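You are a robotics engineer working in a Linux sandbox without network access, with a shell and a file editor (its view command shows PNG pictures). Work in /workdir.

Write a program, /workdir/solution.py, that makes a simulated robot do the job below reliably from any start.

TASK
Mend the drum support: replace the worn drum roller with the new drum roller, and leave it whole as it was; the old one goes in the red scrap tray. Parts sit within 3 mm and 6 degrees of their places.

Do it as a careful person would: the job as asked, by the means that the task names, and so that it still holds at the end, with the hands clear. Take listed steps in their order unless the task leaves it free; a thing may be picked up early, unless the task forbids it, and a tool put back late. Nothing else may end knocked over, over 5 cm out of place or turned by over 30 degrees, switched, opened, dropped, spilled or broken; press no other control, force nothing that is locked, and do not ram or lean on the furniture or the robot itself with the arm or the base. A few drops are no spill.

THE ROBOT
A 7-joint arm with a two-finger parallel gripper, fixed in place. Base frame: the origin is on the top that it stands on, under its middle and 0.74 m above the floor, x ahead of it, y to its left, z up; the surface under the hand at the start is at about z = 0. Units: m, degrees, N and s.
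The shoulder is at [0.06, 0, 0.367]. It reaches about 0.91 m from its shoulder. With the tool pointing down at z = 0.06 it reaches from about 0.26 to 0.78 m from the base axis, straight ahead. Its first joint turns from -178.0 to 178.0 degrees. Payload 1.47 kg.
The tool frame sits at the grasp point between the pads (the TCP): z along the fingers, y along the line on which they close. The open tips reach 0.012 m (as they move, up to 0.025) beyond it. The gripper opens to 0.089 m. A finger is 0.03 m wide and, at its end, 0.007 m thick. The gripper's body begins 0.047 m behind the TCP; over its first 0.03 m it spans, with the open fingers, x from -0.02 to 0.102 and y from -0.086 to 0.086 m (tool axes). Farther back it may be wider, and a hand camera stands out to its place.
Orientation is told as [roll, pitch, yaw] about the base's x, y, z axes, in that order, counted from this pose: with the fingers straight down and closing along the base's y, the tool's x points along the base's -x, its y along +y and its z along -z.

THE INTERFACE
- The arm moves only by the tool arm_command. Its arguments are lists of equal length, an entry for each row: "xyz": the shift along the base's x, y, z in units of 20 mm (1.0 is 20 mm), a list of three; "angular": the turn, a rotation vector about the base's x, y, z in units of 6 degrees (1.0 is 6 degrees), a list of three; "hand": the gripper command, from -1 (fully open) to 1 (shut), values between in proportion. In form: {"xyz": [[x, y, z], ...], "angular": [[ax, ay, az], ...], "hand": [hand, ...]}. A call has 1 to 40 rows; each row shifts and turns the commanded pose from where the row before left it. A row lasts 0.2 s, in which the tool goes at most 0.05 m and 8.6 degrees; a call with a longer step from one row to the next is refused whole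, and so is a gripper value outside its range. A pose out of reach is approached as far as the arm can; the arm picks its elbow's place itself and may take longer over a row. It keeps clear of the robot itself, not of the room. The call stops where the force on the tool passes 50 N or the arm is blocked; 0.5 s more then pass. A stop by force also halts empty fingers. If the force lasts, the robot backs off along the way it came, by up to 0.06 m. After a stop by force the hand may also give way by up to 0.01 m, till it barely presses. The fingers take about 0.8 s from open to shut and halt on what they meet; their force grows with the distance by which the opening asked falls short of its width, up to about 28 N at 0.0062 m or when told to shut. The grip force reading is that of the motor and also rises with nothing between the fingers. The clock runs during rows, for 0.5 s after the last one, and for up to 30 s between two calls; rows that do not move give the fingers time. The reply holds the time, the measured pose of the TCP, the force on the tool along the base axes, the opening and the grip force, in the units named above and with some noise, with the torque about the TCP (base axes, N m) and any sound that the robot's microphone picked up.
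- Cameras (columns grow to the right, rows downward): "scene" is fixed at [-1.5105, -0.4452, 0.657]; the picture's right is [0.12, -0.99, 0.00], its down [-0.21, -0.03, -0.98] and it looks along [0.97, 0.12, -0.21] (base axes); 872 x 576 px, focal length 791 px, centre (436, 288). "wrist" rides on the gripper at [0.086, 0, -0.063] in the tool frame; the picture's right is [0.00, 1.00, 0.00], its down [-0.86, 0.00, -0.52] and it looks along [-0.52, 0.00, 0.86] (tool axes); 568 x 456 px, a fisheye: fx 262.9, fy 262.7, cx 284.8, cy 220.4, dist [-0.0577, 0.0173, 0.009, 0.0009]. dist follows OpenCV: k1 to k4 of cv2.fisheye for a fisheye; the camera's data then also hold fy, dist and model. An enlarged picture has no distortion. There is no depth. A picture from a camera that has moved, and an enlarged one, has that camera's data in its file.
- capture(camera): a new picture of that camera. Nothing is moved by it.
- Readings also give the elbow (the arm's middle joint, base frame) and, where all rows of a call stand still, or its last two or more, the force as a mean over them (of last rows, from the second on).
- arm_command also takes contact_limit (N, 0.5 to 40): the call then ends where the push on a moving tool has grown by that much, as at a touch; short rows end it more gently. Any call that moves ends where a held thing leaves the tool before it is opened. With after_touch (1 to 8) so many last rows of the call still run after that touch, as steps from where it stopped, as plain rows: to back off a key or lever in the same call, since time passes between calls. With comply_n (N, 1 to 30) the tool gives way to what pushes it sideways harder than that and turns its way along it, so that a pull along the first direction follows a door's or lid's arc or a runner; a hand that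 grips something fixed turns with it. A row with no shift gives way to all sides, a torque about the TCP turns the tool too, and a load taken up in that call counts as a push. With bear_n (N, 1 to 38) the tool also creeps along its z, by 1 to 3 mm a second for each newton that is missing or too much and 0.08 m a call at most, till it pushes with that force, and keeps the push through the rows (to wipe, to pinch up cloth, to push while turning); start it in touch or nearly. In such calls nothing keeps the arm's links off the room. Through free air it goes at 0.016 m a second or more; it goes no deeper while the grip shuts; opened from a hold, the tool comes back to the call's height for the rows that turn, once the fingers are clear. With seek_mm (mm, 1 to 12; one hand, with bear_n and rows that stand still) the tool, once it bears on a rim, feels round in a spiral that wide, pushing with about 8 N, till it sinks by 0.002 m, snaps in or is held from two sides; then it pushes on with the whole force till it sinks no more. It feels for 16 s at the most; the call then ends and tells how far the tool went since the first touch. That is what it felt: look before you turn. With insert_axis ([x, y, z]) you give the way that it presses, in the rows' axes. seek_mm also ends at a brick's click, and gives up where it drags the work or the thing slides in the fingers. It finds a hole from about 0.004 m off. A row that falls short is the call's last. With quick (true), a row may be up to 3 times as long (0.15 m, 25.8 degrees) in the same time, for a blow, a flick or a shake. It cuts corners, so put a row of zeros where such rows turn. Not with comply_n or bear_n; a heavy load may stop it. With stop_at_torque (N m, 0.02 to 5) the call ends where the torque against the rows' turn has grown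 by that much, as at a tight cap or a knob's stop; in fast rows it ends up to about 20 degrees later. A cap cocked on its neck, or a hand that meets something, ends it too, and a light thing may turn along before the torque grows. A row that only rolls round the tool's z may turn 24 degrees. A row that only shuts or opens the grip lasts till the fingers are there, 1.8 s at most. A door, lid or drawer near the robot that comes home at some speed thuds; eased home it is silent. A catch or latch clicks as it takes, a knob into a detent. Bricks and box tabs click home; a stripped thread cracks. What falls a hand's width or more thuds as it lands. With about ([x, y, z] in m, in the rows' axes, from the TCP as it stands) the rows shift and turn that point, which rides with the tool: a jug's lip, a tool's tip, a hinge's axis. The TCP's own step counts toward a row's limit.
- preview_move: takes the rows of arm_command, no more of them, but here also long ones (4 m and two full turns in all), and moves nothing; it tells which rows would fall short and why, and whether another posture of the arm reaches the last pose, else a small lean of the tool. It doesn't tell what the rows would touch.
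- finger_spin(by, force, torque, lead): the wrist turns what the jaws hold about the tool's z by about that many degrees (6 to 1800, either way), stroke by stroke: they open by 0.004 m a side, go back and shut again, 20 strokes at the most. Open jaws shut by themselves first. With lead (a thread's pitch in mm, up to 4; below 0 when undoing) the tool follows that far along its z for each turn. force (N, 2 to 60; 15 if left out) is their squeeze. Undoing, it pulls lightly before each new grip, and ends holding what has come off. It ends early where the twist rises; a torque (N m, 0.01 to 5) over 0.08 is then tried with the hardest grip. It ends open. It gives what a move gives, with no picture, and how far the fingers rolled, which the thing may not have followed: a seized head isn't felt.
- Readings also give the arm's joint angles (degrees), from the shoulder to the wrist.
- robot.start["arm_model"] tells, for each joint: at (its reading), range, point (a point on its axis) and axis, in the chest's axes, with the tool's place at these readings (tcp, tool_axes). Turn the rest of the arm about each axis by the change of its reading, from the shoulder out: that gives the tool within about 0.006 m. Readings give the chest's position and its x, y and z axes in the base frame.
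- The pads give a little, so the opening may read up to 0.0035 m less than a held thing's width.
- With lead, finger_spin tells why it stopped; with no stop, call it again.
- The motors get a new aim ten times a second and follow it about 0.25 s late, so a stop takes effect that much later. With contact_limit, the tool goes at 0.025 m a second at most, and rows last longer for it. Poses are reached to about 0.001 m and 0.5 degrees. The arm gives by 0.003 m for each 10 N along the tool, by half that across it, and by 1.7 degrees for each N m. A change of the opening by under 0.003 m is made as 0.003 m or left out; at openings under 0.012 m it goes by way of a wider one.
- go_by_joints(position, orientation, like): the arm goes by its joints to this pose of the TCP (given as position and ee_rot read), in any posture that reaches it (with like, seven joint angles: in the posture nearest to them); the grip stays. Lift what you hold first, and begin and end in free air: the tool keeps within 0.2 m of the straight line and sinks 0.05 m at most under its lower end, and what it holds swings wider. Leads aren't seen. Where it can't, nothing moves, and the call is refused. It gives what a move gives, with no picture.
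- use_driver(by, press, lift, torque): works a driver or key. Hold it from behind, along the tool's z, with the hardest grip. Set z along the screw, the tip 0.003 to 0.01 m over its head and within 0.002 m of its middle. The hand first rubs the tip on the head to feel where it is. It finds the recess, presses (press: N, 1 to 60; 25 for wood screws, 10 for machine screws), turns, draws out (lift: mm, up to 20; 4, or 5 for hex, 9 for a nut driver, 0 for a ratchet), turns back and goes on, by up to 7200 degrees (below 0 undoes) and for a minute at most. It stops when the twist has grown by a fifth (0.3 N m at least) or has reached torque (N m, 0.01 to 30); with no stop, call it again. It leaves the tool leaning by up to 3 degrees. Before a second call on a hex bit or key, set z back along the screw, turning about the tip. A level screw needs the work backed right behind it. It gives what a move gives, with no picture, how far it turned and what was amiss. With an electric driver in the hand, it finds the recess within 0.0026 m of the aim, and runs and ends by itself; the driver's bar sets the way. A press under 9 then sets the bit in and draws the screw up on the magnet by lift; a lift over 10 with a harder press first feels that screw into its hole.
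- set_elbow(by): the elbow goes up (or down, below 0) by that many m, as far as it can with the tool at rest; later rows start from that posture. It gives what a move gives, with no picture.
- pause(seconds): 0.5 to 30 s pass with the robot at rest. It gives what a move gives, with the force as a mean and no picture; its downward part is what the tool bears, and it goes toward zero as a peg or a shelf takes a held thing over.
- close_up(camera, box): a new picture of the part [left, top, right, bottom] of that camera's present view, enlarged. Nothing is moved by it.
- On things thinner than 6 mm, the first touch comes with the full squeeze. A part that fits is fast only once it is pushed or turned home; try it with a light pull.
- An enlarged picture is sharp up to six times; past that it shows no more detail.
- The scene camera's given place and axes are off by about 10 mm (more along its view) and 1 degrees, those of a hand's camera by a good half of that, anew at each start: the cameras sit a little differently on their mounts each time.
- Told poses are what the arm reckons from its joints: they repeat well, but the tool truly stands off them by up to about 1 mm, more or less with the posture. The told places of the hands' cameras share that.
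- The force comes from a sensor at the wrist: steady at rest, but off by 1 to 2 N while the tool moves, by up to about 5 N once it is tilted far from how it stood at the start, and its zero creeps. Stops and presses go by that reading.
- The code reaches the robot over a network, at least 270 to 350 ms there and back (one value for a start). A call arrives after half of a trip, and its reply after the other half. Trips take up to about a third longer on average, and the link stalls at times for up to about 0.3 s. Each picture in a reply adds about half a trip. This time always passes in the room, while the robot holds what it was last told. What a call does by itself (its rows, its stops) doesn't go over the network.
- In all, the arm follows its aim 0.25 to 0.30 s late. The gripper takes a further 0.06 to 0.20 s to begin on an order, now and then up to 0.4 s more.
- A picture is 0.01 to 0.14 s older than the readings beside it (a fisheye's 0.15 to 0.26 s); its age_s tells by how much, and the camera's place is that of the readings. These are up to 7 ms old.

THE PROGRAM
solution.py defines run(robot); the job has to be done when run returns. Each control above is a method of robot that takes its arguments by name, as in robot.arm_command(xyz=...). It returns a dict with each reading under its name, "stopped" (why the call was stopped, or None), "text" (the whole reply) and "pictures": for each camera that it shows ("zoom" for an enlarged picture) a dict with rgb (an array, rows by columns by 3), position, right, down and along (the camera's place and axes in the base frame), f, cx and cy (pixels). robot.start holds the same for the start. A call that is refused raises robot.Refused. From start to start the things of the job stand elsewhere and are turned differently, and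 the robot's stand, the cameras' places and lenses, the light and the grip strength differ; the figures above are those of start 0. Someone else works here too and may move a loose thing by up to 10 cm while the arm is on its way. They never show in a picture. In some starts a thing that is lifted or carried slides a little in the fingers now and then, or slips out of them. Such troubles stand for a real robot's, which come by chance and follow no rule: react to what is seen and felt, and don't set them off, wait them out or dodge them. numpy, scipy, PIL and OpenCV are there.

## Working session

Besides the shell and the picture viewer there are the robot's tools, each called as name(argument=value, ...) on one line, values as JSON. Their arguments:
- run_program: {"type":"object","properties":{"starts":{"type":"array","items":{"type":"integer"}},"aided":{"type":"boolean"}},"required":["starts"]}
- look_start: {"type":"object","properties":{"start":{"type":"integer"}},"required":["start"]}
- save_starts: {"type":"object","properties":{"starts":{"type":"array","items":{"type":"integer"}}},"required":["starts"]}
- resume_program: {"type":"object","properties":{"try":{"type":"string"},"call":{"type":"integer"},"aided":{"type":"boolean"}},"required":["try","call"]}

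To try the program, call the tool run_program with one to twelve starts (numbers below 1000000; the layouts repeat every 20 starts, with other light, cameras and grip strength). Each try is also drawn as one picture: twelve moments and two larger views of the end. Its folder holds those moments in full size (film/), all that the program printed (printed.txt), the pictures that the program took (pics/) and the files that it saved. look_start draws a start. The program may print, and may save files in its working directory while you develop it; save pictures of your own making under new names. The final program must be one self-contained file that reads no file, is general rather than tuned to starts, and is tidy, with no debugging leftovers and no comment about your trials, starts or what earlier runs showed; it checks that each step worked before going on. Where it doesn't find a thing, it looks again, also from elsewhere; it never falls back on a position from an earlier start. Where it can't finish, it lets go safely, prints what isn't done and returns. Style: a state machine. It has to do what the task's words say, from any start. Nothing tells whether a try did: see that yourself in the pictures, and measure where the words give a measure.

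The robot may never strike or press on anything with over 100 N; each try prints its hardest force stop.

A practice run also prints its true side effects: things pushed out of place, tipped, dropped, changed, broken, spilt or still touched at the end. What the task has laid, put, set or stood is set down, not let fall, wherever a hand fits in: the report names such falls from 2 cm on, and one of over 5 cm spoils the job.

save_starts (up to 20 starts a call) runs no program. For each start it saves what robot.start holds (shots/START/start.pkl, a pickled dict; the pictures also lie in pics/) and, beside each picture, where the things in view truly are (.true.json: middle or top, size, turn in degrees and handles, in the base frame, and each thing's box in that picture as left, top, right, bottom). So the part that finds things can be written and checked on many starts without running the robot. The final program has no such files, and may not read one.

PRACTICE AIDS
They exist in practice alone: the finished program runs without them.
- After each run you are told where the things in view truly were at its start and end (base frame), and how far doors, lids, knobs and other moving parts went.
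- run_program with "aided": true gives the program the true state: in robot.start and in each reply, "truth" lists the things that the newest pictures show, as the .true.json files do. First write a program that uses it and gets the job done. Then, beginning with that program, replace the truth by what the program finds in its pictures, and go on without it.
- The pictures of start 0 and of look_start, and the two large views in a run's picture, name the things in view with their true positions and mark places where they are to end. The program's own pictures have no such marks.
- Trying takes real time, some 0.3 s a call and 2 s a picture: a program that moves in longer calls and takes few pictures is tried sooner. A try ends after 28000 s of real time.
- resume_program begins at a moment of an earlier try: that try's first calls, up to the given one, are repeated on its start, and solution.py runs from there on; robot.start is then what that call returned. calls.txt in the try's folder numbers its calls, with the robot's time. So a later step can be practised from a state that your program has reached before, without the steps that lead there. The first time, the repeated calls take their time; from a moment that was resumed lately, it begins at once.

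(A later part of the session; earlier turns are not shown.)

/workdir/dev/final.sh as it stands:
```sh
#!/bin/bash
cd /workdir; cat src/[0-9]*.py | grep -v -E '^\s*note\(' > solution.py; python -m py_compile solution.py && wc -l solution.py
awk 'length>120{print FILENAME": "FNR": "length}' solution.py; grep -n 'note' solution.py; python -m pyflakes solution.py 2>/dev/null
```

View /tmp/a.png

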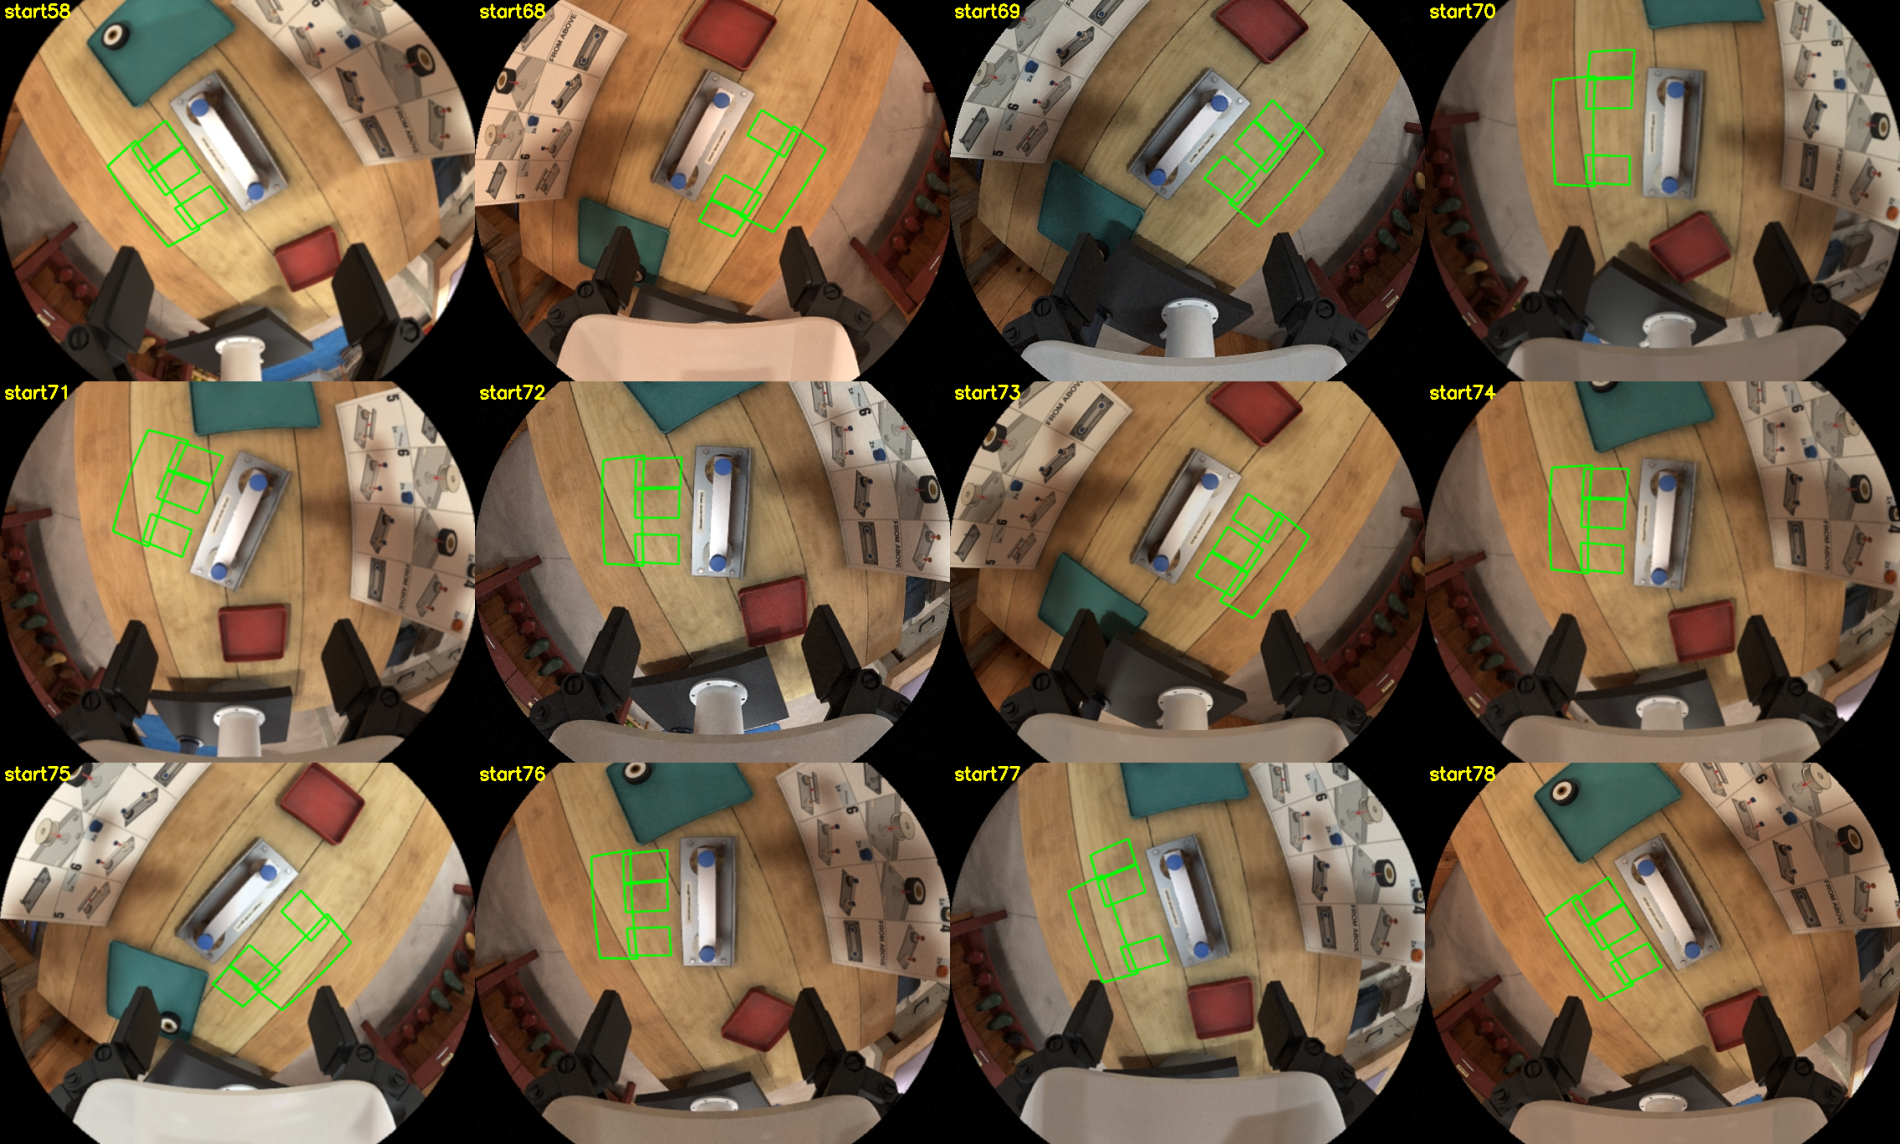

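```bash
cd /workdir; dev/final.sh; grep -n -E "pickle|open\(|truth|imwrite|start [0-9]|trial|TODO|debug" solution.py; cp solution.py /tmp/final_028.py
```

```text
1317 solution.py
```

run_program(starts=[79,80,81,82,83,84,85,86,87,88,89,92])

```text
start 79: the program ran to its end; ended at 1268 s after 695 calls; force stops 1, the hardest at 50 N; side effects: none; picture: runs/028_start79/film.png
truly, at the start (base frame, m): support bracket middle [0.487, 0.229, 0.037], turned 17.0 degrees; new drum roller middle [0.12, 0.234, 0.016], turned 2.0 degrees; idler pulley middle [0.559, 0.251, 0.028], turned 17.0 degrees; keeper bar middle [0.487, 0.229, 0.057], turned 17.0 degrees; axle cap middle [0.415, 0.207, 0.073], turned 17.0 degrees; axle cap middle [0.559, 0.251, 0.073], turned 17.0 degrees; worn drum roller middle [0.415, 0.207, 0.028], turned 17.0 degrees; red scrap tray top [0.71, 0.265, 0.004], turned 0.0 degrees; drum support leaflet middle [0.433, 0.554, 0.133], turned 5.0 degrees; spares tray middle [0.168, 0.296, 0.007], turned 2.0 degrees
truly, at the end (base frame, m): support bracket middle [0.486, 0.229, 0.037], turned 17.0 degrees; new drum roller middle [0.415, 0.208, 0.028], turned -60.0 degrees; idler pulley middle [0.558, 0.251, 0.028], turned 17.0 degrees; keeper bar middle [0.545, 0.034, 0.014], turned 14.0 degrees; axle spacer middle [0.415, 0.206, 0.046], turned 19.0 degrees; axle spacer middle [0.558, 0.251, 0.046], turned 17.0 degrees; axle cap middle [0.448, 0.092, 0.01], turned 17.0 degrees; axle cap middle [0.594, 0.136, 0.01], turned 17.0 degrees; worn drum roller middle [0.689, 0.255, 0.016], turned 23.0 degrees; red scrap tray top [0.71, 0.262, 0.004], turned 0.0 degrees; drum support leaflet middle [0.428, 0.582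, 0.133], turned 9.0 degrees; scrap tray middle [0.71, 0.262, 0.015], turned 0.0 degrees; washing basket middle [0.364, 0.498, -0.192], turned 5.0 degrees
truly, parts that move: brown mailing carton right bottom flap turns from 90 (shut) to 0 (open) degrees: -0 at the start, -0 to -0 on the way, -0 at the end; brown mailing carton back wall turns from 90 (shut) to 0 (open) degrees: 178 at the start, 178 to 178 on the way, 178 at the end; brown mailing carton back top flap turns from 90 (shut) to 0 (open) degrees: 0 at the start, 0 to 0 on the way, 0 at the end; brown mailing carton back bottom flap turns from 90 (shut) to 0 (open) degrees: 0 at the start, 0 to 0 on the way, 0 at the end; brown mailing carton left top flap turns from 90 (shut) to 0 (open) degrees: 0 at the start, 0 to 0 on the way, 0 at the end; brown mailing carton left wall turns from 90 (shut) to 0 (open) degrees: 2 at the start, 2 to 2 on the way, 2 at the end; brown mailing carton front bottom flap turns from 90 (shut) to 0 (open) degrees: 0 at the start, 0 to 0 on the way, 0 at the end
keeper bar, lift: it slipped out of the fingers
keeper bar, locate: it is not where it was expected
keeper bar, locate: it is not where it was expected
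keeper bar, locate: it is not where it was expected
keeper bar, locate: it is not where it was expected
keeper bar, locate: it is not where it was expected
keeper bar, locate: it is not where it was expected
keeper bar, locate: it is not where it was expected
keeper bar, locate: it is not where it was expected
keeper bar, locate: it is not where it was expected
keeper bar, grasp: the fingers did not close on it
keeper bar, locate: it is not where it was expected
keeper bar, locate: it is not where it was expected
keeper bar, locate: the arm was stopped: stopped in row 3: the force on the tool passed its limit at 50 N (the readings are from after the stop); the commanded pose is now the measured one
Not done: fit the keeper bar
Not done: fit the cap of the pulley's axle
Not done: fit the cap of the roller's axle

start 80: the program ran to its end; ended at 372 s after 232 calls; force stops 0; side effects: none; picture: runs/028_start80/film.png
truly, at the start (base frame, m): support bracket middle [0.355, 0.234, 0.037], turned 15.0 degrees; idler pulley middle [0.427, 0.254, 0.028], turned 15.0 degrees; keeper bar middle [0.355, 0.234, 0.057], turned 15.0 degrees; axle cap middle [0.282, 0.215, 0.073], turned 15.0 degrees; axle cap middle [0.427, 0.254, 0.073], turned 15.0 degrees; worn drum roller middle [0.282, 0.215, 0.028], turned 15.0 degrees; red scrap tray top [0.639, 0.261, 0.004], turned -2.0 degrees; scrap tray middle [0.639, 0.261, 0.015], turned -2.0 degrees
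truly, at the end (base frame, m): support bracket middle [0.354, 0.233, 0.037], turned 15.0 degrees; new drum roller middle [0.281, 0.213, 0.028], turned -81.0 degrees; idler pulley middle [0.427, 0.252, 0.028], turned 15.0 degrees; keeper bar middle [0.354, 0.233, 0.057], turned 14.0 degrees; axle cap middle [0.282, 0.214, 0.073], turned 14.0 degrees; axle cap middle [0.427, 0.252, 0.073], turned 14.0 degrees; spares tray middle [0.066, 0.297, 0.007], turned -6.0 degrees; drum support leaflet middle [0.344, 0.57, 0.133], turned 0.0 degrees; scrap tray middle [0.639, 0.261, 0.015], turned -2.0 degrees
The roller is replaced.

start 81: the program ran to its end; ended at 394 s after 237 calls; force stops 0; side effects: none; picture: runs/028_start81/film.png
truly, at the start (base frame, m): support bracket middle [0.22, -0.383, 0.037], turned 128.0 degrees; new drum roller middle [0.492, -0.616, 0.016], turned 135.0 degrees; idler pulley middle [0.174, -0.324, 0.028], turned 128.0 degrees; keeper bar middle [0.22, -0.383, 0.057], turned 128.0 degrees; axle cap middle [0.266, -0.443, 0.073], turned 128.0 degrees; axle cap middle [0.174, -0.324, 0.073], turned 128.0 degrees; worn drum roller middle [0.266, -0.443, 0.028], turned 128.0 degrees; red scrap tray top [0.065, -0.205, 0.004], turned 131.0 degrees; scrap tray middle [0.065, -0.205, 0.015], turned 131.0 degrees; drum support leaflet middle [0.032, -0.617, 0.133], turned 139.0 degrees
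truly, at the end (base frame, m): support bracket middle [0.22, -0.383, 0.037], turned 128.0 degrees; new drum roller middle [0.266, -0.443, 0.028], turned 139.0 degrees; idler pulley middle [0.174, -0.324, 0.028], turned 128.0 degrees; keeper bar middle [0.22, -0.384, 0.057], turned 128.0 degrees; axle cap middle [0.266, -0.443, 0.073], turned 129.0 degrees; axle cap middle [0.174, -0.324, 0.073], turned 127.0 degrees; worn drum roller middle [0.066, -0.228, 0.016], turned 91.0 degrees; red scrap tray top [0.065, -0.205, 0.004], turned 131.0 degrees; drum support leaflet middle [0.032, -0.617, 0.133], turned 139.0 degrees; spares tray middle [0.414, -0.623, 0.007], turned 135.0 degrees; scrap tray middle [0.065, -0.205, 0.015], turned 131.0 degrees
The roller is replaced.

start 82: the program ran to its end; ended at 384 s after 236 calls; force stops 0; side effects: none; picture: runs/028_start82/film.png
truly, at the start (base frame, m): support bracket middle [0.466, -0.167, 0.037], turned 176.0 degrees; new drum roller middle [0.837, -0.181, 0.016], turned -175.0 degrees; idler pulley middle [0.391, -0.162, 0.028], turned 176.0 degrees; keeper bar middle [0.466, -0.167, 0.057], turned 176.0 degrees; axle spacer middle [0.541, -0.172, 0.046], turned 176.0 degrees; axle cap middle [0.541, -0.172, 0.073], turned 176.0 degrees; axle cap middle [0.391, -0.162, 0.073], turned 176.0 degrees; worn drum roller middle [0.541, -0.172, 0.028], turned 176.0 degrees; red scrap tray top [0.194, -0.212, 0.004], turned 172.0 degrees; scrap tray middle [0.194, -0.212, 0.015], turned 172.0 degrees; drum support leaflet middle [0.52, -0.513, 0.133], turned -176.0 degrees
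truly, at the end (base frame, m): support bracket middle [0.466, -0.167, 0.037], turned 176.0 degrees; new drum roller middle [0.541, -0.172, 0.028], turned -166.0 degrees; idler pulley middle [0.391, -0.162, 0.028], turned 176.0 degrees; keeper bar middle [0.466, -0.167, 0.057], turned 176.0 degrees; axle spacer middle [0.541, -0.172, 0.046], turned 178.0 degrees; axle cap middle [0.541, -0.172, 0.073], turned 177.0 degrees; axle cap middle [0.391, -0.162, 0.073], turned 177.0 degrees; worn drum roller middle [0.192, -0.208, 0.016], turned 122.0 degrees; red scrap tray top [0.194, -0.211, 0.004], turned 172.0 degrees; spares tray middle [0.792, -0.245, 0.007], turned -175.0 degrees; drum support leaflet middle [0.52, -0.513, 0.133], turned -176.0 degrees; scrap tray middle [0.194, -0.211, 0.015], turned 172.0 degrees
The roller is replaced.

start 83: the program ran to its end; ended at 394 s after 238 calls; force stops 0; side effects: none; picture: runs/028_start83/film.png
truly, at the start (base frame, m): support bracket middle [0.447, 0.16, 0.037], turned -153.0 degrees; new drum roller middle [0.684, 0.421, 0.016], turned -134.0 degrees; idler pulley middle [0.38, 0.126, 0.028], turned -153.0 degrees; keeper bar middle [0.447, 0.16, 0.057], turned -153.0 degrees; axle cap middle [0.513, 0.194, 0.073], turned -153.0 degrees; axle cap middle [0.38, 0.126, 0.073], turned -153.0 degrees; worn drum roller middle [0.513, 0.194, 0.028], turned -153.0 degrees; red scrap tray top [0.283, -0.009, 0.004], turned -141.0 degrees; scrap tray middle [0.283, -0.009, 0.015], turned -141.0 degrees
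truly, at the end (base frame, m): support bracket middle [0.445, 0.16, 0.037], turned -153.0 degrees; new drum roller middle [0.513, 0.195, 0.028], turned -141.0 degrees; idler pulley middle [0.379, 0.126, 0.028], turned -153.0 degrees; keeper bar middle [0.446, 0.161, 0.057], turned -153.0 degrees; axle cap middle [0.512, 0.195, 0.073], turned -153.0 degrees; axle cap middle [0.379, 0.126, 0.073], turned -152.0 degrees; worn drum roller middle [0.301, -0.008, 0.016], turned 179.0 degrees; red scrap tray top [0.282, -0.009, 0.004], turned -141.0 degrees; drum support leaflet middle [0.701, -0.006, 0.133], turned -133.0 degrees; spares tray middle [0.692, 0.343, 0.007], turned -134.0 degrees; scrap tray middle [0.282, -0.009, 0.015], turned -141.0 degrees
The roller is replaced.

start 84: the program ran to its end; ended at 549 s after 341 calls; force stops 0; side effects: none; picture: runs/028_start84/film.png
truly, at the start (base frame, m): support bracket middle [0.457, 0.272, 0.037], turned -135.0 degrees; new drum roller middle [0.684, 0.484, 0.016], turned -137.0 degrees; idler pulley middle [0.404, 0.22, 0.028], turned -135.0 degrees; keeper bar middle [0.457, 0.272, 0.057], turned -135.0 degrees; axle cap middle [0.511, 0.325, 0.073], turned -135.0 degrees; axle cap middle [0.404, 0.22, 0.073], turned -135.0 degrees; worn drum roller middle [0.511, 0.325, 0.028], turned -135.0 degrees; red scrap tray top [0.253, 0.023, 0.004], turned -116.0 degrees; drum support leaflet middle [0.703, 0.068, 0.133], turned -134.0 degrees
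truly, at the end (base frame, m): support bracket middle [0.454, 0.271, 0.037], turned -135.0 degrees; new drum roller middle [0.508, 0.324, 0.028], turned -136.0 degrees; idler pulley middle [0.4, 0.218, 0.028], turned -135.0 degrees; keeper bar middle [0.454, 0.271, 0.057], turned -135.0 degrees; axle cap middle [0.507, 0.324, 0.073], turned -136.0 degrees; axle cap middle [0.401, 0.218, 0.073], turned -135.0 degrees; worn drum roller middle [0.273, 0.028, 0.016], turned -171.0 degrees; spares tray middle [0.688, 0.406, 0.007], turned -138.0 degrees; drum support leaflet middle [0.703, 0.068, 0.133], turned -134.0 degrees
truly, parts that move: brown mailing carton back wall turns from 90 (shut) to 0 (open) degrees: 178 at the start, 178 to 178 on the way, 178 at the end; brown mailing carton right bottom flap turns from 90 (shut) to 0 (open) degrees: -0 at the start, -0 to -0 on the way, -0 at the end; brown mailing carton back top flap turns from 90 (shut) to 0 (open) degrees: 0 at the start, 0 to 0 on the way, 0 at the end; brown mailing carton back bottom flap turns from 90 (shut) to 0 (open) degrees: 0 at the start, 0 to 0 on the way, 0 at the end; brown mailing carton front bottom flap turns from 90 (shut) to 0 (open) degrees: 0 at the start, 0 to 0 on the way, 0 at the end; brown mailing carton left wall turns from 90 (shut) to 0 (open) degrees: 2 at the start, 2 to 2 on the way, 2 at the end; brown mailing carton left top flap turns from 90 (shut) to 0 (open) degrees: 0 at the start, 0 to 0 on the way, 0 at the end
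worn roller, scrap: the tray is not where it was seen
worn roller, scrap: the tray is not where it was seen
spacer, insert: it does not go down to its seat
The roller is replaced.

start 85: the program ran to its end; ended at 383 s after 234 calls; force stops 0; side effects: none; picture: runs/028_start85/film.png
truly, at the start (base frame, m): support bracket middle [0.368, 0.223, 0.037], turned 12.0 degrees; new drum roller middle [0.007, 0.243, 0.016], turned -5.0 degrees; idler pulley middle [0.441, 0.238, 0.028], turned 12.0 degrees; keeper bar middle [0.368, 0.223, 0.057], turned 12.0 degrees; axle spacer middle [0.441, 0.238, 0.046], turned 12.0 degrees; axle cap middle [0.295, 0.208, 0.073], turned 12.0 degrees; axle cap middle [0.441, 0.238, 0.073], turned 12.0 degrees; worn drum roller middle [0.295, 0.208, 0.028], turned 12.0 degrees; red scrap tray top [0.656, 0.27, 0.004], turned 27.0 degrees; drum support leaflet middle [0.347, 0.554, 0.133], turned -3.0 degrees; spares tray middle [0.063, 0.297, 0.007], turned -5.0 degrees
truly, at the end (base frame, m): support bracket middle [0.368, 0.222, 0.037], turned 11.0 degrees; new drum roller middle [0.294, 0.207, 0.028], turned -96.0 degrees; idler pulley middle [0.441, 0.236, 0.028], turned 11.0 degrees; keeper bar middle [0.368, 0.222, 0.057], turned 12.0 degrees; axle spacer middle [0.442, 0.236, 0.046], turned 12.0 degrees; axle cap middle [0.294, 0.207, 0.073], turned 12.0 degrees; axle cap middle [0.441, 0.236, 0.073], turned 12.0 degrees; worn drum roller middle [0.658, 0.27, 0.016], turned 24.0 degrees; red scrap tray top [0.657, 0.27, 0.004], turned 27.0 degrees; spares tray middle [0.063, 0.298, 0.007], turned -5.0 degrees; drum support leaflet middle [0.347, 0.554, 0.133], turned -3.0 degrees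; scrap tray middle [0.657, 0.27, 0.015], turned 27.0 degrees
The roller is replaced.

start 86: the program ran to its end; ended at 383 s after 237 calls; force stops 0; side effects: none; picture: runs/028_start86/film.png
truly, at the start (base frame, m): support bracket middle [0.468, -0.239, 0.037], turned 156.0 degrees; new drum roller middle [0.794, -0.243, 0.016], turned 180.0 degrees; idler pulley middle [0.399, -0.208, 0.028], turned 156.0 degrees; keeper bar middle [0.468, -0.239, 0.057], turned 156.0 degrees; axle cap middle [0.536, -0.269, 0.073], turned 156.0 degrees; axle cap middle [0.399, -0.208, 0.073], turned 156.0 degrees; worn drum roller middle [0.536, -0.269, 0.028], turned 156.0 degrees; red scrap tray top [0.178, -0.272, 0.004], turned 176.0 degrees; scrap tray middle [0.178, -0.272, 0.015], turned 176.0 degrees; drum support leaflet middle [0.496, -0.545, 0.133], turned 179.0 degrees
truly, at the end (base frame, m): support bracket middle [0.467, -0.238, 0.037], turned 156.0 degrees; new drum roller middle [0.536, -0.267, 0.028], turned 174.0 degrees; idler pulley middle [0.399, -0.208, 0.028], turned 156.0 degrees; keeper bar middle [0.468, -0.237, 0.057], turned 157.0 degrees; axle cap middle [0.536, -0.268, 0.073], turned 156.0 degrees; axle cap middle [0.399, -0.208, 0.074], turned 157.0 degrees; worn drum roller middle [0.176, -0.271, 0.016], turned 113.0 degrees; red scrap tray top [0.178, -0.272, 0.004], turned 176.0 degrees; drum support leaflet middle [0.496, -0.545, 0.133], turned 179.0 degrees; spares tray middle [0.743, -0.303, 0.007], turned 180.0 degrees; scrap tray middle [0.178, -0.272, 0.015], turned 176.0 degrees
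The roller is replaced.

start 87: the program ran to its end; ended at 378 s after 238 calls; force stops 0; side effects: none; picture: runs/028_start87/film.png
truly, at the start (base frame, m): support bracket middle [0.4, 0.145, 0.037], turned -121.0 degrees; new drum roller middle [0.65, 0.395, 0.016], turned -134.0 degrees; idler pulley middle [0.361, 0.081, 0.028], turned -121.0 degrees; keeper bar middle [0.4, 0.145, 0.057], turned -121.0 degrees; axle cap middle [0.438, 0.21, 0.073], turned -121.0 degrees; axle cap middle [0.361, 0.081, 0.073], turned -121.0 degrees; worn drum roller middle [0.438, 0.21, 0.028], turned -121.0 degrees; red scrap tray top [0.243, -0.043, 0.004], turned -121.0 degrees; spares tray middle [0.658, 0.317, 0.007], turned -134.0 degrees
truly, at the end (base frame, m): support bracket middle [0.398, 0.146, 0.037], turned -120.0 degrees; new drum roller middle [0.435, 0.211, 0.028], turned -108.0 degrees; idler pulley middle [0.36, 0.081, 0.028], turned -120.0 degrees; keeper bar middle [0.398, 0.147, 0.057], turned -120.0 degrees; axle cap middle [0.435, 0.211, 0.073], turned -119.0 degrees; axle cap middle [0.36, 0.081, 0.073], turned -119.0 degrees; worn drum roller middle [0.266, -0.048, 0.016], turned 169.0 degrees; red scrap tray top [0.243, -0.043, 0.004], turned -121.0 degrees; spares tray middle [0.658, 0.317, 0.007], turned -135.0 degrees; drum support leaflet middle [0.671, -0.019, 0.133], turned -135.0 degrees; scrap tray middle [0.243, -0.043, 0.015], turned -121.0 degrees
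truly, parts that move: brown mailing carton back wall turns from 90 (shut) to 0 (open) degrees: 178 at the start, 178 to 178 on the way, 178 at the end
The roller is replaced.

start 88: the program ran to its end; ended at 374 s after 235 calls; force stops 0; side effects: none; picture: runs/028_start88/film.png
truly, at the start (base frame, m): support bracket middle [0.481, 0.221, 0.037], turned -3.0 degrees; idler pulley middle [0.556, 0.218, 0.028], turned -3.0 degrees; keeper bar middle [0.481, 0.221, 0.057], turned -3.0 degrees; axle cap middle [0.406, 0.225, 0.073], turned -3.0 degrees; axle cap middle [0.556, 0.218, 0.073], turned -3.0 degrees; worn drum roller middle [0.406, 0.225, 0.028], turned -3.0 degrees; red scrap tray top [0.703, 0.266, 0.004], turned -4.0 degrees; scrap tray middle [0.703, 0.266, 0.015], turned -4.0 degrees
truly, at the end (base frame, m): support bracket middle [0.481, 0.221, 0.037], turned -3.0 degrees; new drum roller middle [0.406, 0.225, 0.028], turned -81.0 degrees; idler pulley middle [0.555, 0.217, 0.028], turned -3.0 degrees; keeper bar middle [0.481, 0.221, 0.057], turned -3.0 degrees; axle cap middle [0.406, 0.224, 0.073], turned -3.0 degrees; axle cap middle [0.556, 0.217, 0.073], turned -3.0 degrees; worn drum roller middle [0.688, 0.259, 0.016], turned 22.0 degrees; red scrap tray top [0.703, 0.266, 0.004], turned -4.0 degrees; spares tray middle [0.144, 0.306, 0.007], turned 6.0 degrees; drum support leaflet middle [0.421, 0.571, 0.133], turned -4.0 degrees; scrap tray middle [0.703, 0.266, 0.015], turned -4.0 degrees
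The roller is replaced.

start 89: the program ran to its end; ended at 447 s after 271 calls; force stops 0; side effects: none; picture: runs/028_start89/film.png
truly, at the start (base frame, m): support bracket middle [0.354, 0.224, 0.037], turned -3.0 degrees; new drum roller middle [0.014, 0.243, 0.016], turned 6.0 degrees; idler pulley middle [0.429, 0.221, 0.028], turned -3.0 degrees; keeper bar middle [0.354, 0.224, 0.057], turned -3.0 degrees; axle spacer middle [0.429, 0.221, 0.046], turned -3.0 degrees; axle cap middle [0.279, 0.227, 0.073], turned -3.0 degrees; axle cap middle [0.429, 0.221, 0.073], turned -3.0 degrees; worn drum roller middle [0.279, 0.227, 0.028], turned -3.0 degrees; red scrap tray top [0.634, 0.251, 0.004], turned -7.0 degrees; spares tray middle [0.057, 0.308, 0.007], turned 6.0 degrees; drum support leaflet middle [0.333, 0.554, 0.133], turned 0.0 degrees
truly, at the end (base frame, m): support bracket middle [0.353, 0.223, 0.037], turned -3.0 degrees; new drum roller middle [0.278, 0.227, 0.028], turned -97.0 degrees; idler pulley middle [0.428, 0.22, 0.028], turned -3.0 degrees; keeper bar middle [0.354, 0.223, 0.057], turned -3.0 degrees; axle spacer middle [0.428, 0.22, 0.046], turned 0.0 degrees; axle cap middle [0.279, 0.227, 0.073], turned -146.0 degrees; axle cap middle [0.428, 0.22, 0.073], turned -3.0 degrees; worn drum roller middle [0.634, 0.249, 0.016], turned 23.0 degrees; red scrap tray top [0.634, 0.251, 0.004], turned -7.0 degrees; spares tray middle [0.057, 0.308, 0.007], turned 6.0 degrees; drum support leaflet middle [0.333, 0.554, 0.133], turned 0.0 degrees; scrap tray middle [0.634, 0.251, 0.015], turned -7.0 degrees
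cap of the roller's axle, lift: it slipped out of the fingers
The roller is replaced.

start 92: the program ran to its end; ended at 388 s after 234 calls; force stops 0; side effects: none; picture: runs/028_start92/film.png
truly, at the start (base frame, m): support bracket middle [0.403, -0.14, 0.037], turned 155.0 degrees; new drum roller middle [0.751, -0.13, 0.016], turned -169.0 degrees; idler pulley middle [0.335, -0.108, 0.028], turned 155.0 degrees; keeper bar middle [0.403, -0.14, 0.057], turned 155.0 degrees; axle cap middle [0.471, -0.172, 0.073], turned 155.0 degrees; axle cap middle [0.335, -0.108, 0.073], turned 155.0 degrees; worn drum roller middle [0.471, -0.172, 0.028], turned 155.0 degrees; red scrap tray top [0.169, -0.172, 0.004], turned 171.0 degrees; drum support leaflet middle [0.405, -0.469, 0.133], turned 178.0 degrees; spares tray middle [0.713, -0.198, 0.007], turned -169.0 degrees; scrap tray middle [0.169, -0.172, 0.015], turned 171.0 degrees
truly, at the end (base frame, m): support bracket middle [0.403, -0.14, 0.037], turned 155.0 degrees; new drum roller middle [0.471, -0.172, 0.028], turned 176.0 degrees; idler pulley middle [0.335, -0.108, 0.028], turned 155.0 degrees; keeper bar middle [0.403, -0.14, 0.057], turned 155.0 degrees; axle cap middle [0.471, -0.172, 0.073], turned 154.0 degrees; axle cap middle [0.335, -0.108, 0.073], turned 155.0 degrees; worn drum roller middle [0.176, -0.192, 0.016], turned 121.0 degrees; red scrap tray top [0.169, -0.172, 0.004], turned 171.0 degrees; drum support leaflet middle [0.405, -0.469, 0.133], turned 178.0 degrees; spares tray middle [0.713, -0.198, 0.007], turned -169.0 degrees; scrap tray middle [0.169, -0.172, 0.015], turned 171.0 degrees
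The roller is replaced.
```

View /workdir/runs/028_start79/film.png

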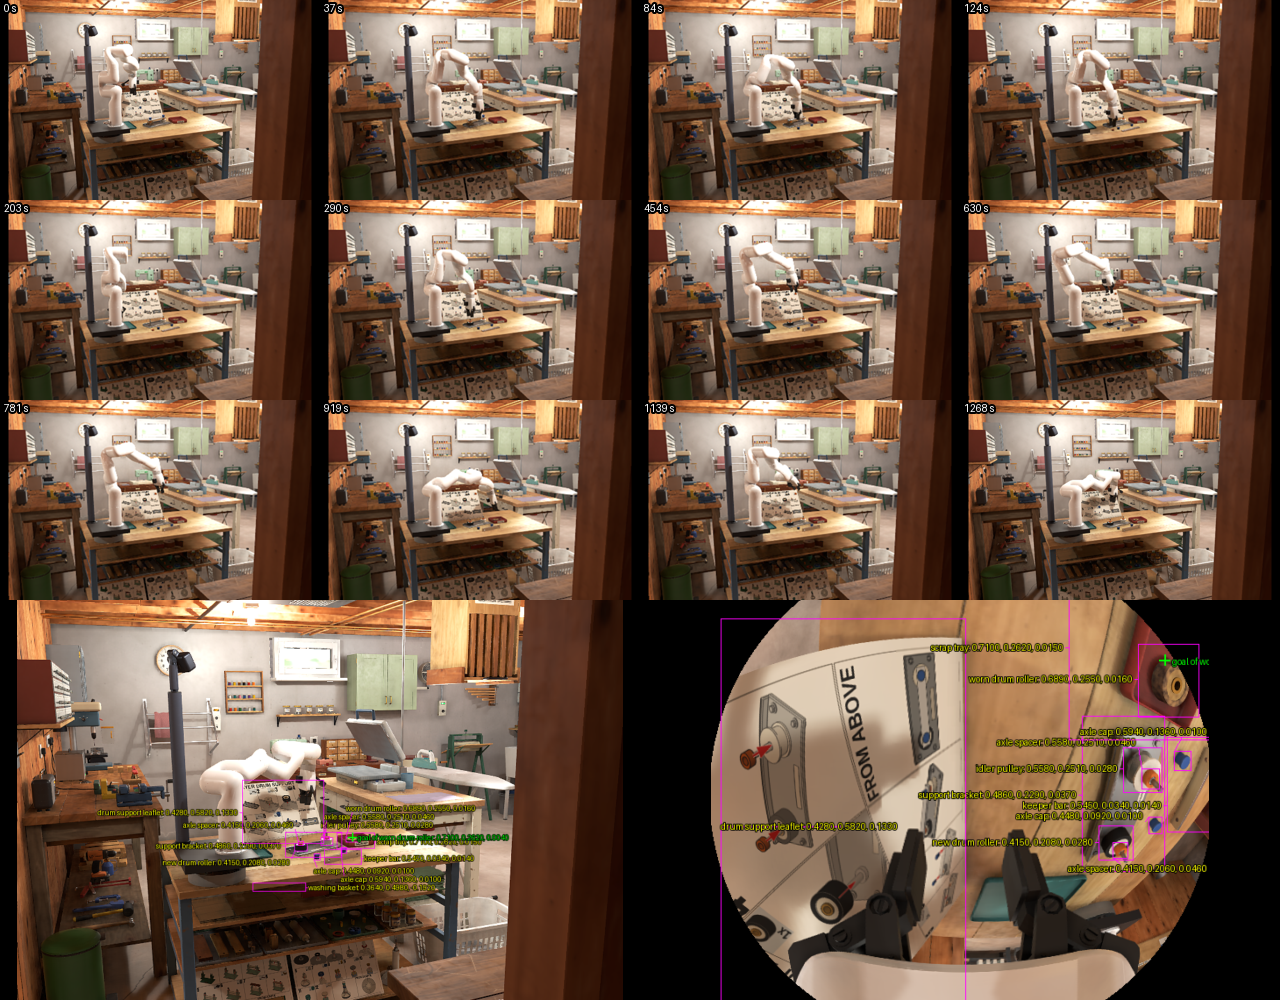

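```bash
cd /workdir; cat /tmp/s.py; sed -n '170,260p' runs/028_start79/calls.txt | cut -c1-150; tail -22 runs/028_start79/calls.txt | cut -c1-150; ls runs/028_start79/pics | wc -l
```

```text
import sys,glob,cv2,numpy as np
run=sys.argv[1]; ims=[]
for n in sys.argv[2:]:
    f=glob.glob(f'/workdir/runs/{run}/pics/{n}_*.png')[0]; i=cv2.imread(f); i=cv2.resize(i,(360,int(360*i.shape[0]/i.shape[1])),interpolation=cv2.INTER_AREA)
    i=cv2.copyMakeBorder(i,0,max(0,360-i.shape[0]),0,0,0)[:360]; cv2.putText(i,n,(5,20),0,0.7,(0,255,255),2); ims.append(i)
while len(ims)%4: ims.append(ims[0]*0)
cv2.imwrite('/tmp/a.png',np.vstack([np.hstack(ims[k:k+4]) for k in range(0,len(ims),4)]))
170 286.1 s arm_command
171 287.7 s arm_command
172 288.0 s close_up
173 289.5 s arm_command
174 289.8 s preview_move
175 292.4 s arm_command
176 294.0 s arm_command
177 294.4 s close_up
178 295.7 s arm_command
179 298.6 s arm_command
180 300.0 s arm_command
181 301.4 s arm_command
182 303.1 s arm_command
183 304.7 s arm_command
184 306.9 s arm_command
185 308.8 s arm_command
186 309.1 s capture
187 314.0 s close_up
188 314.7 s close_up
189 315.3 s close_up
190 320.4 s close_up
191 321.0 s close_up
192 321.7 s close_up
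193 324.1 s arm_command
194 324.4 s capture
195 329.1 s close_up
196 329.8 s close_up
197 332.4 s arm_command
198 332.7 s close_up
199 335.2 s arm_command
200 335.5 s close_up
201 340.5 s close_up
202 341.3 s close_up
203 343.9 s arm_command
204 344.2 s close_up
205 346.7 s arm_command
206 347.1 s close_up
207 349.7 s arm_command
208 350.0 s close_up
209 353.3 s arm_command
210 353.6 s capture
211 358.9 s close_up
212 361.5 s arm_command
213 361.9 s close_up
214 364.4 s arm_command
215 364.7 s close_up
216 367.3 s arm_command
217 367.6 s close_up
218 370.1 s arm_command
219 370.5 s close_up
220 373.1 s arm_command
221 373.4 s close_up
222 380.6 s arm_command
223 380.9 s close_up
224 383.4 s arm_command
225 383.8 s close_up
226 386.3 s arm_command
227 386.6 s close_up
228 389.2 s arm_command
229 389.5 s close_up
230 392.0 s arm_command
231 392.3 s close_up
232 394.9 s arm_command
233 395.2 s close_up
234 395.9 s preview_move
235 397.3 s arm_command
236 407.0 s arm_command
237 408.6 s arm_command
238 408.9 s close_up
239 410.6 s arm_command
240 413.1 s arm_command
241 414.9 s arm_command
242 415.3 s capture
243 420.5 s close_up
244 421.2 s close_up
245 421.8 s close_up
246 426.8 s close_up
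247 427.5 s close_up
248 428.2 s close_up
249 430.8 s arm_command
250 431.1 s capture
251 436.0 s close_up
252 436.6 s close_up
253 439.2 s arm_command
254 439.5 s close_up
255 442.1 s arm_command
256 442.4 s close_up
257 447.6 s close_up
258 448.2 s close_up
259 448.9 s close_up
260 451.5 s arm_command
674 1229.9 s close_up
675 1232.5 s arm_command
676 1232.8 s close_up
677 1240.5 s arm_command
678 1240.8 s close_up
679 1241.5 s close_up
680 1244.1 s arm_command
681 1244.4 s close_up
682 1247.0 s arm_command
683 1247.3 s close_up
684 1249.9 s arm_command
685 1250.2 s close_up
686 1250.9 s preview_move
687 1251.2 s preview_move
688 1251.6 s preview_move
689 1251.9 s preview_move
690 1252.2 s preview_move
691 1252.6 s preview_move
692 1255.2 s arm_command
693 1264.9 s arm_command
694 1266.3 s arm_command
695 1268.0 s arm_command
624
```

```bash
cd /workdir; cat src/30_shapes.py; ls runs/028_start79/pics | grep png | sed -n '44,80p' | tr '\n' ' '
```

```text
# ---------------------------------------------------------------- the things and how to find them

PLATE_TOP, STEP_TOP, PIN_TOP = 0.012, 0.052, 0.074
AXLES = (-0.075, 0.075)  # along the bracket: the roller's axle, then the pulley's
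ROLLER_SEAT, SPACER_SEAT, BAR_SEAT, CAP_SEAT = 0.016, 0.040, 0.052, 0.0625
TRAY_FLOOR, TRAY_RIM = 0.004, 0.030


# A colour test gives more than 1 where a pixel has that colour.

def blue(r, g, b):
    return np.minimum(b / (1.12 * r), b / (1.1 * g))


def orange(r, g, b):
    return np.minimum(r / (1.55 * g), g / (1.15 * b))


def red(r, g, b):
    return np.minimum(r / (1.6 * g), 1.4 * b / g)


def black(r, g, b):
    return np.minimum.reduce([400 / (r + g + b), 1.27 * (b + 50) / (r + 50), 1.2 * r / g])


def brown(r, g, b):
    return np.minimum((r + 50) / (1.27 * (b + 50)), r / (1.12 * g))


class Shape:
    """The look of a thing from above, in a frame at the middle of its underside."""

    def __init__(self, size, marks, period=0, colour=None, spots=None):
        self.length, self.width, self.height = size
        self.marks = marks
        self.period = period  # the turn after which it looks the same; 0 if it is round
        self.colour, self.spots = colour, spots  # a colour test, and where that colour shows
        self.hull = np.array(list(itertools.product((-0.5, 0.5), (-0.5, 0.5), (0, 1)))) * size
        self.waist = self.height / 2  # the height at which the fingers bear on it
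        self.rests = (0,)  # the tilts at which it can lie

    def look(self, view, frame):
        """The edges and the coloured spots that show in this view."""
        return self.marks, self.spots

    def middle(self, frame):
        """A level frame at the middle of the thing."""
        return upright(apply(frame, self.height / 2 * UP), heading(frame[:, 1]) - 90)

    def floor(self, frame):
        return apply(frame, self.hull)[:, 2].min()

    def top(self, frame):
        return apply(frame, self.hull)[:, 2].max()

    def around(self, frame, **ranges):
        middle = self.middle(frame)
        return poses_around(middle, **ranges) @ np.linalg.inv(middle) @ frame

    def attitudes(self, frame, step=15):
        """All the ways in which the thing may lie about the middle of this pose."""
        yaws = {0: [0], 90: range(-90, 90, step), 180: [0]}
        return [self.middle(frame) @ pose(axes=turn(z=yaw) @ turn(y=tilt)) @ pose(-self.height / 2 * UP)
                for tilt in self.rests for yaw in yaws.get(tilt, range(0, 360, step))]

    def slid(self, view, frame, level):
        """This pose, moved along the line of sight until the thing rests on that level."""
        ray = self.middle(frame)[:3, 3] - view.origin
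        return shifted(frame, ray * (level - self.floor(frame)) / ray[2])


class Round(Shape):
    """A solid of revolution, given by (radius, height) pairs. It can be seen from any side.

    Its spots lie just under the surface, so that those seen at a glancing angle count as hidden.
    """

    def __init__(self, profile, marks, colour, spots, rests):
        self.profile = np.array(profile)
        radius, height = self.profile.max(0)
        super().__init__((2 * radius, 2 * radius, height), marks, 0, colour, spots[:, 0])
        self.rims = rings(*profile, count=60)
        self.hull, self.rests = self.rims[::5, 0], rests
        self.waist = np.mean([z for r, z in profile if r == radius])

    def clear(self, points, eye, sense=1):
        """For each point: whether the way to the eye (or away from it) does not lead through the solid."""
        probes = points[:, None] + sense * np.geomspace(0.0007, self.width, 14)[:, None] * unit(eye - points)[:, None]
        radii = np.interp(probes[..., 2], *self.profile.T[::-1], 0, 0)
        return np.all(norm(probes[..., :2]) > radii - 0.00003, 1)

    def look(self, view, frame):
        eye = apply(np.linalg.inv(frame), view.origin)
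        edges, spacing = [self.rims], self.width / 20
        for (r0, z0), (r1, z1) in zip(self.profile, self.profile[1:]):
            cosine = (r0 + (r1 - r0) * (eye[2] - z0) / (z1 - z0)) / (norm(eye[:2]) + 1e-9)
            for sign in (-1, 1) if abs(cosine) < 1 else ():
                out = turn(z=heading(eye) + sign * np.degrees(np.arccos(cosine)))[:, 0]
                edges.append(line(r0 * out + z0 * UP, r1 * out + z1 * UP, spacing))
        edges = np.concatenate(edges)
        outline = edges[self.clear(edges[:, 0], eye) & self.clear(edges[:, 0], eye, -1)]
        edges = np.concatenate([outline, self.marks[self.clear(self.marks[:, 0], eye)]])
        # Foreshortened edges are thinned out, so that they do not outweigh the others.
        seen = norm(np.cross(edges[:, 1], unit(edges[:, 0] - eye)))
        edges = edges[np.diff(np.cumsum(seen).astype(int), prepend=0) > 0]
        return edges, self.spots[self.clear(self.spots, eye)]


def roller(colour):
    faces = rings(*((radius, 0.012 + side * half) for side in (-1, 1)
                    for radius, half in ((0.0207, 0.0107), (0.011, 0.012), (0.0065, 0.012))))
    return Round([(0.011, 0), (0.011, 0.0009), (0.029, 0.001), (0.029, 0.023), (0.011, 0.0231), (0.011, 0.024)],
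                 faces, colour, rings((0.025, 0.0013), (0.0287, 0.012), (0.025, 0.0227), count=12), (0, 20, 45, 90))


CAP = Round([(0.011, 0), (0.011, 0.0105), (0.01295, 0.014), (0.01295, 0.0186), (0.0119, 0.020)], rings((0.00425, 0)),
            blue, rings((0.008, 0.0003), (0.0107, 0.005), (0.0126, 0.016), (0.008, 0.0197), count=12), (0, 79, 180))
SPACER = Round([(0.012, 0), (0.012, 0.011)], rings((0.0065, 0), (0.0065, 0.011)),
               orange, rings((0.0095, 0.0003), (0.0117, 0.0055), (0.0095, 0.0107), count=12), (0, 90))
WORN_ROLLER, NEW_ROLLER = roller(brown), roller(black)
BAR = Shape((0.190, 0.028, 0.010), np.concatenate([oblong(0.095, 0.0139, 0.0097, spacing=0.005),
                                                   *(ring(0.0046, 0.010, (x, 0), 20) for x in AXLES)]), 180)
PIN = Shape((0.012, 0.012, PIN_TOP), rings((0.0025, PIN_TOP), (0.00395, PIN_TOP - 0.0015)))
TRAY = Shape((0.14, 0.14, TRAY_RIM), oblong(0.0695, 0.0695, TRAY_RIM - 0.001, spacing=0.01), 90,
             red, oblong(0.058, 0.058, TRAY_RIM, spacing=0.023)[:, 0])
BRACKET = Shape((0.25, 0.10, PIN_TOP), np.concatenate([
    oblong(0.1245, 0.0495, PLATE_TOP, spacing=0.007), oblong(0.040, 0.007, PLATE_TOP, (0, -0.034)),
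    ring(0.027, 0.038, (AXLES[1], 0), 24)]), 360)


def likeliest(view, shape, groups, step, count=1):
    """The likeliest poses out of several groups. Within a group they look alike and lie about one step apart."""
    found = []
    for poses in groups:
        edges, spots = shape.look(view, poses[len(poses) // 2])
        score = view.edge_support(edges[::1 + len(edges) // 70], poses, step)
        if shape.colour:
            score += 0.6 * view.colour_support(shape.colour, spots, poses)
        for _ in range(count):
            found.append((score.max(), poses[np.argmax(score)]))
            score[norm(poses[:, :3, 3] - found[-1][1][:3, 3]) < 0.6 * shape.width] = -1
    return [frame for _, frame in sorted(found, key=lambda pair: -pair[0])[:count]]


def fit(view, shape, guess, slack, reach=0.002):
    """Lays the shape's edges on the picture's. Slack: the likely error of the guess along and about its level axes.

    Returns the pose and its quality: the share of edges matched, lessened where the colour is wrong.
    """
    def moved(u):
        change = u * slack
        return middle @ pose(change[:3], turn(*change[3:])) @ inner

    def misses(u):
        return np.sum((view.project(apply(moved(u), edges[:, 0])) - targets) * normals, 1)

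    def residuals(u):
        scaled = misses(u) / np.maximum(reach * scale / 4, 0.4)
        return np.concatenate([weights * np.sign(scaled) * np.sqrt(np.log1p(scaled ** 2)), u / 2])

    middle, u = shape.middle(guess), np.zeros(6)
    inner = np.linalg.inv(middle) @ guess
    for reach in np.geomspace(max(reach, 0.0006), 0.0006, 3):
        edges, spots = shape.look(view, moved(u))
        in_room = placed(moved(u), edges)
        targets, normals, weights = view.nearest_edges(in_room, reach)
        scale = view.scale(in_room[:, 0])
        u = least_squares(residuals, u, max_nfev=20).x
    shown = view.shows(targets, 12)
    quality = np.sum(weights * (np.abs(misses(u)) < np.maximum(0.0003 * scale, 0.8))) / max(shown.sum(), len(edges) / 2)
    if shape.colour:
        quality *= np.interp(view.colour_support(shape.colour, spots, moved(u)[None])[0], (0.1, 0.35), (0, 1))
    return moved(u), quality


def find(view, shape, guesses, span, step=0.0015, rise=0.001, rock=0):
    """Finds a thing within span of one of the guesses, about rise off its level and rock off its tilt."""
    yaws = spread(6, np.degrees(2 * step / shape.length)) if shape.period else (0,)
    groups = [shape.around(guess, x=spread(span, step), y=spread(span, step), yaw=yaws) for guess in guesses]
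    slack = np.array([max(2 * step, rise)] * 2 + [rise, rock, rock, max(rock, 3 if shape.period else 0)])
    starts = likeliest(view, shape, groups, step, min(len(guesses), 6))
    return max((fit(view, shape, start, slack, 1.3 * step) for start in starts), key=lambda found: found[1])


class Camera:
    """The wrist camera."""

    def __init__(self, robot, arm):
        self.robot, self.arm = robot, arm
        self.first = View(robot.start["pictures"]["wrist"], arm.tool, np.zeros(6))

    def place_in_tool(self):
        return apply(np.linalg.inv(self.first.tool), self.first.origin)

    def whole(self):
        return View(self.robot.capture(camera="wrist")["pictures"]["wrist"], self.arm.tool, self.first.mount)

    def zoom(self, points, margin=0.01):
        """An enlarged picture that holds these points."""
        pixels = self.first.project(apply(self.first.tool @ np.linalg.inv(self.arm.tool), points))
        limits = np.array(self.first.rgb.shape[1::-1])
        half = np.max(np.ptp(pixels, axis=0)) / 2 + margin * self.first.focal[0] / self.range_to(points)
        half = np.clip(half, 48, 150)
        middle = np.clip((pixels.min(0) + pixels.max(0)) / 2, half, limits - half)
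        reply = self.robot.close_up(camera="wrist", box=[*(middle - half).tolist(), *(middle + half).tolist()])
        return View(reply["pictures"]["zoom"], self.arm.tool, self.first.mount)

    def range_to(self, points):
        return norm(np.mean(points, 0) - apply(self.arm.tool, self.place_in_tool()))

    def calibrate(self, sightings, axles):
        """Finds the mount error from sightings (view, axle, the cap's pose) of both caps from several sides.

        Returns the level places of the two axles and the typical error that is left.
        """
        seen = []
        for view, axle, cap in sightings:
            head = apply(cap, (0, 0, 0.018))
            seen.append((view, axle, view.project(head), norm(head - view.origin)))

        def residuals(x):
            errors = [*x[:3] / 0.006, *x[3:6] / 0.7, (norm(x[6:8] - x[8:10]) - np.ptp(AXLES)) / 0.0003]
            for view, axle, pixel, distance in seen:
                view.remount(x[:6])
                head = np.array([*x[6 + 2 * axle:8 + 2 * axle], CAP_SEAT + 0.018])
                errors += [*(view.project(head) - pixel) / view.scale(head) / 0.0003,
                           (norm(head - view.origin) / distance - 1) / 0.02]
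            return errors

        start = np.concatenate([self.first.mount, np.ravel(axles)])
        x = least_squares(residuals, start, x_scale=[0.001] * 3 + [0.1] * 3 + [0.001] * 4, loss="soft_l1").x
        self.first.remount(x[:6])
        return x[6:].reshape(2, 2), 0.0003 * np.sqrt(np.mean(np.square(residuals(x)[7:])))
224_zoom.png 225_zoom.png 226_zoom.png 227_zoom.png 230_wrist.png 231_zoom.png 232_zoom.png 234_zoom.png 236_zoom.png 237_zoom.png 238_zoom.png 241_zoom.png 243_zoom.png 245_zoom.png 247_wrist.png 248_zoom.png 251_zoom.png 253_zoom.png 255_zoom.png 257_zoom.png 259_zoom.png 262_zoom.png 264_zoom.png 266_zoom.png 268_zoom.png 270_zoom.png 272_zoom.png 278_zoom.png 282_wrist.png 283_zoom.png 284_zoom.png 285_zoom.png 286_zoom.png 287_zoom.png 288_zoom.png 291_wrist.png 292_zoom.png 
```

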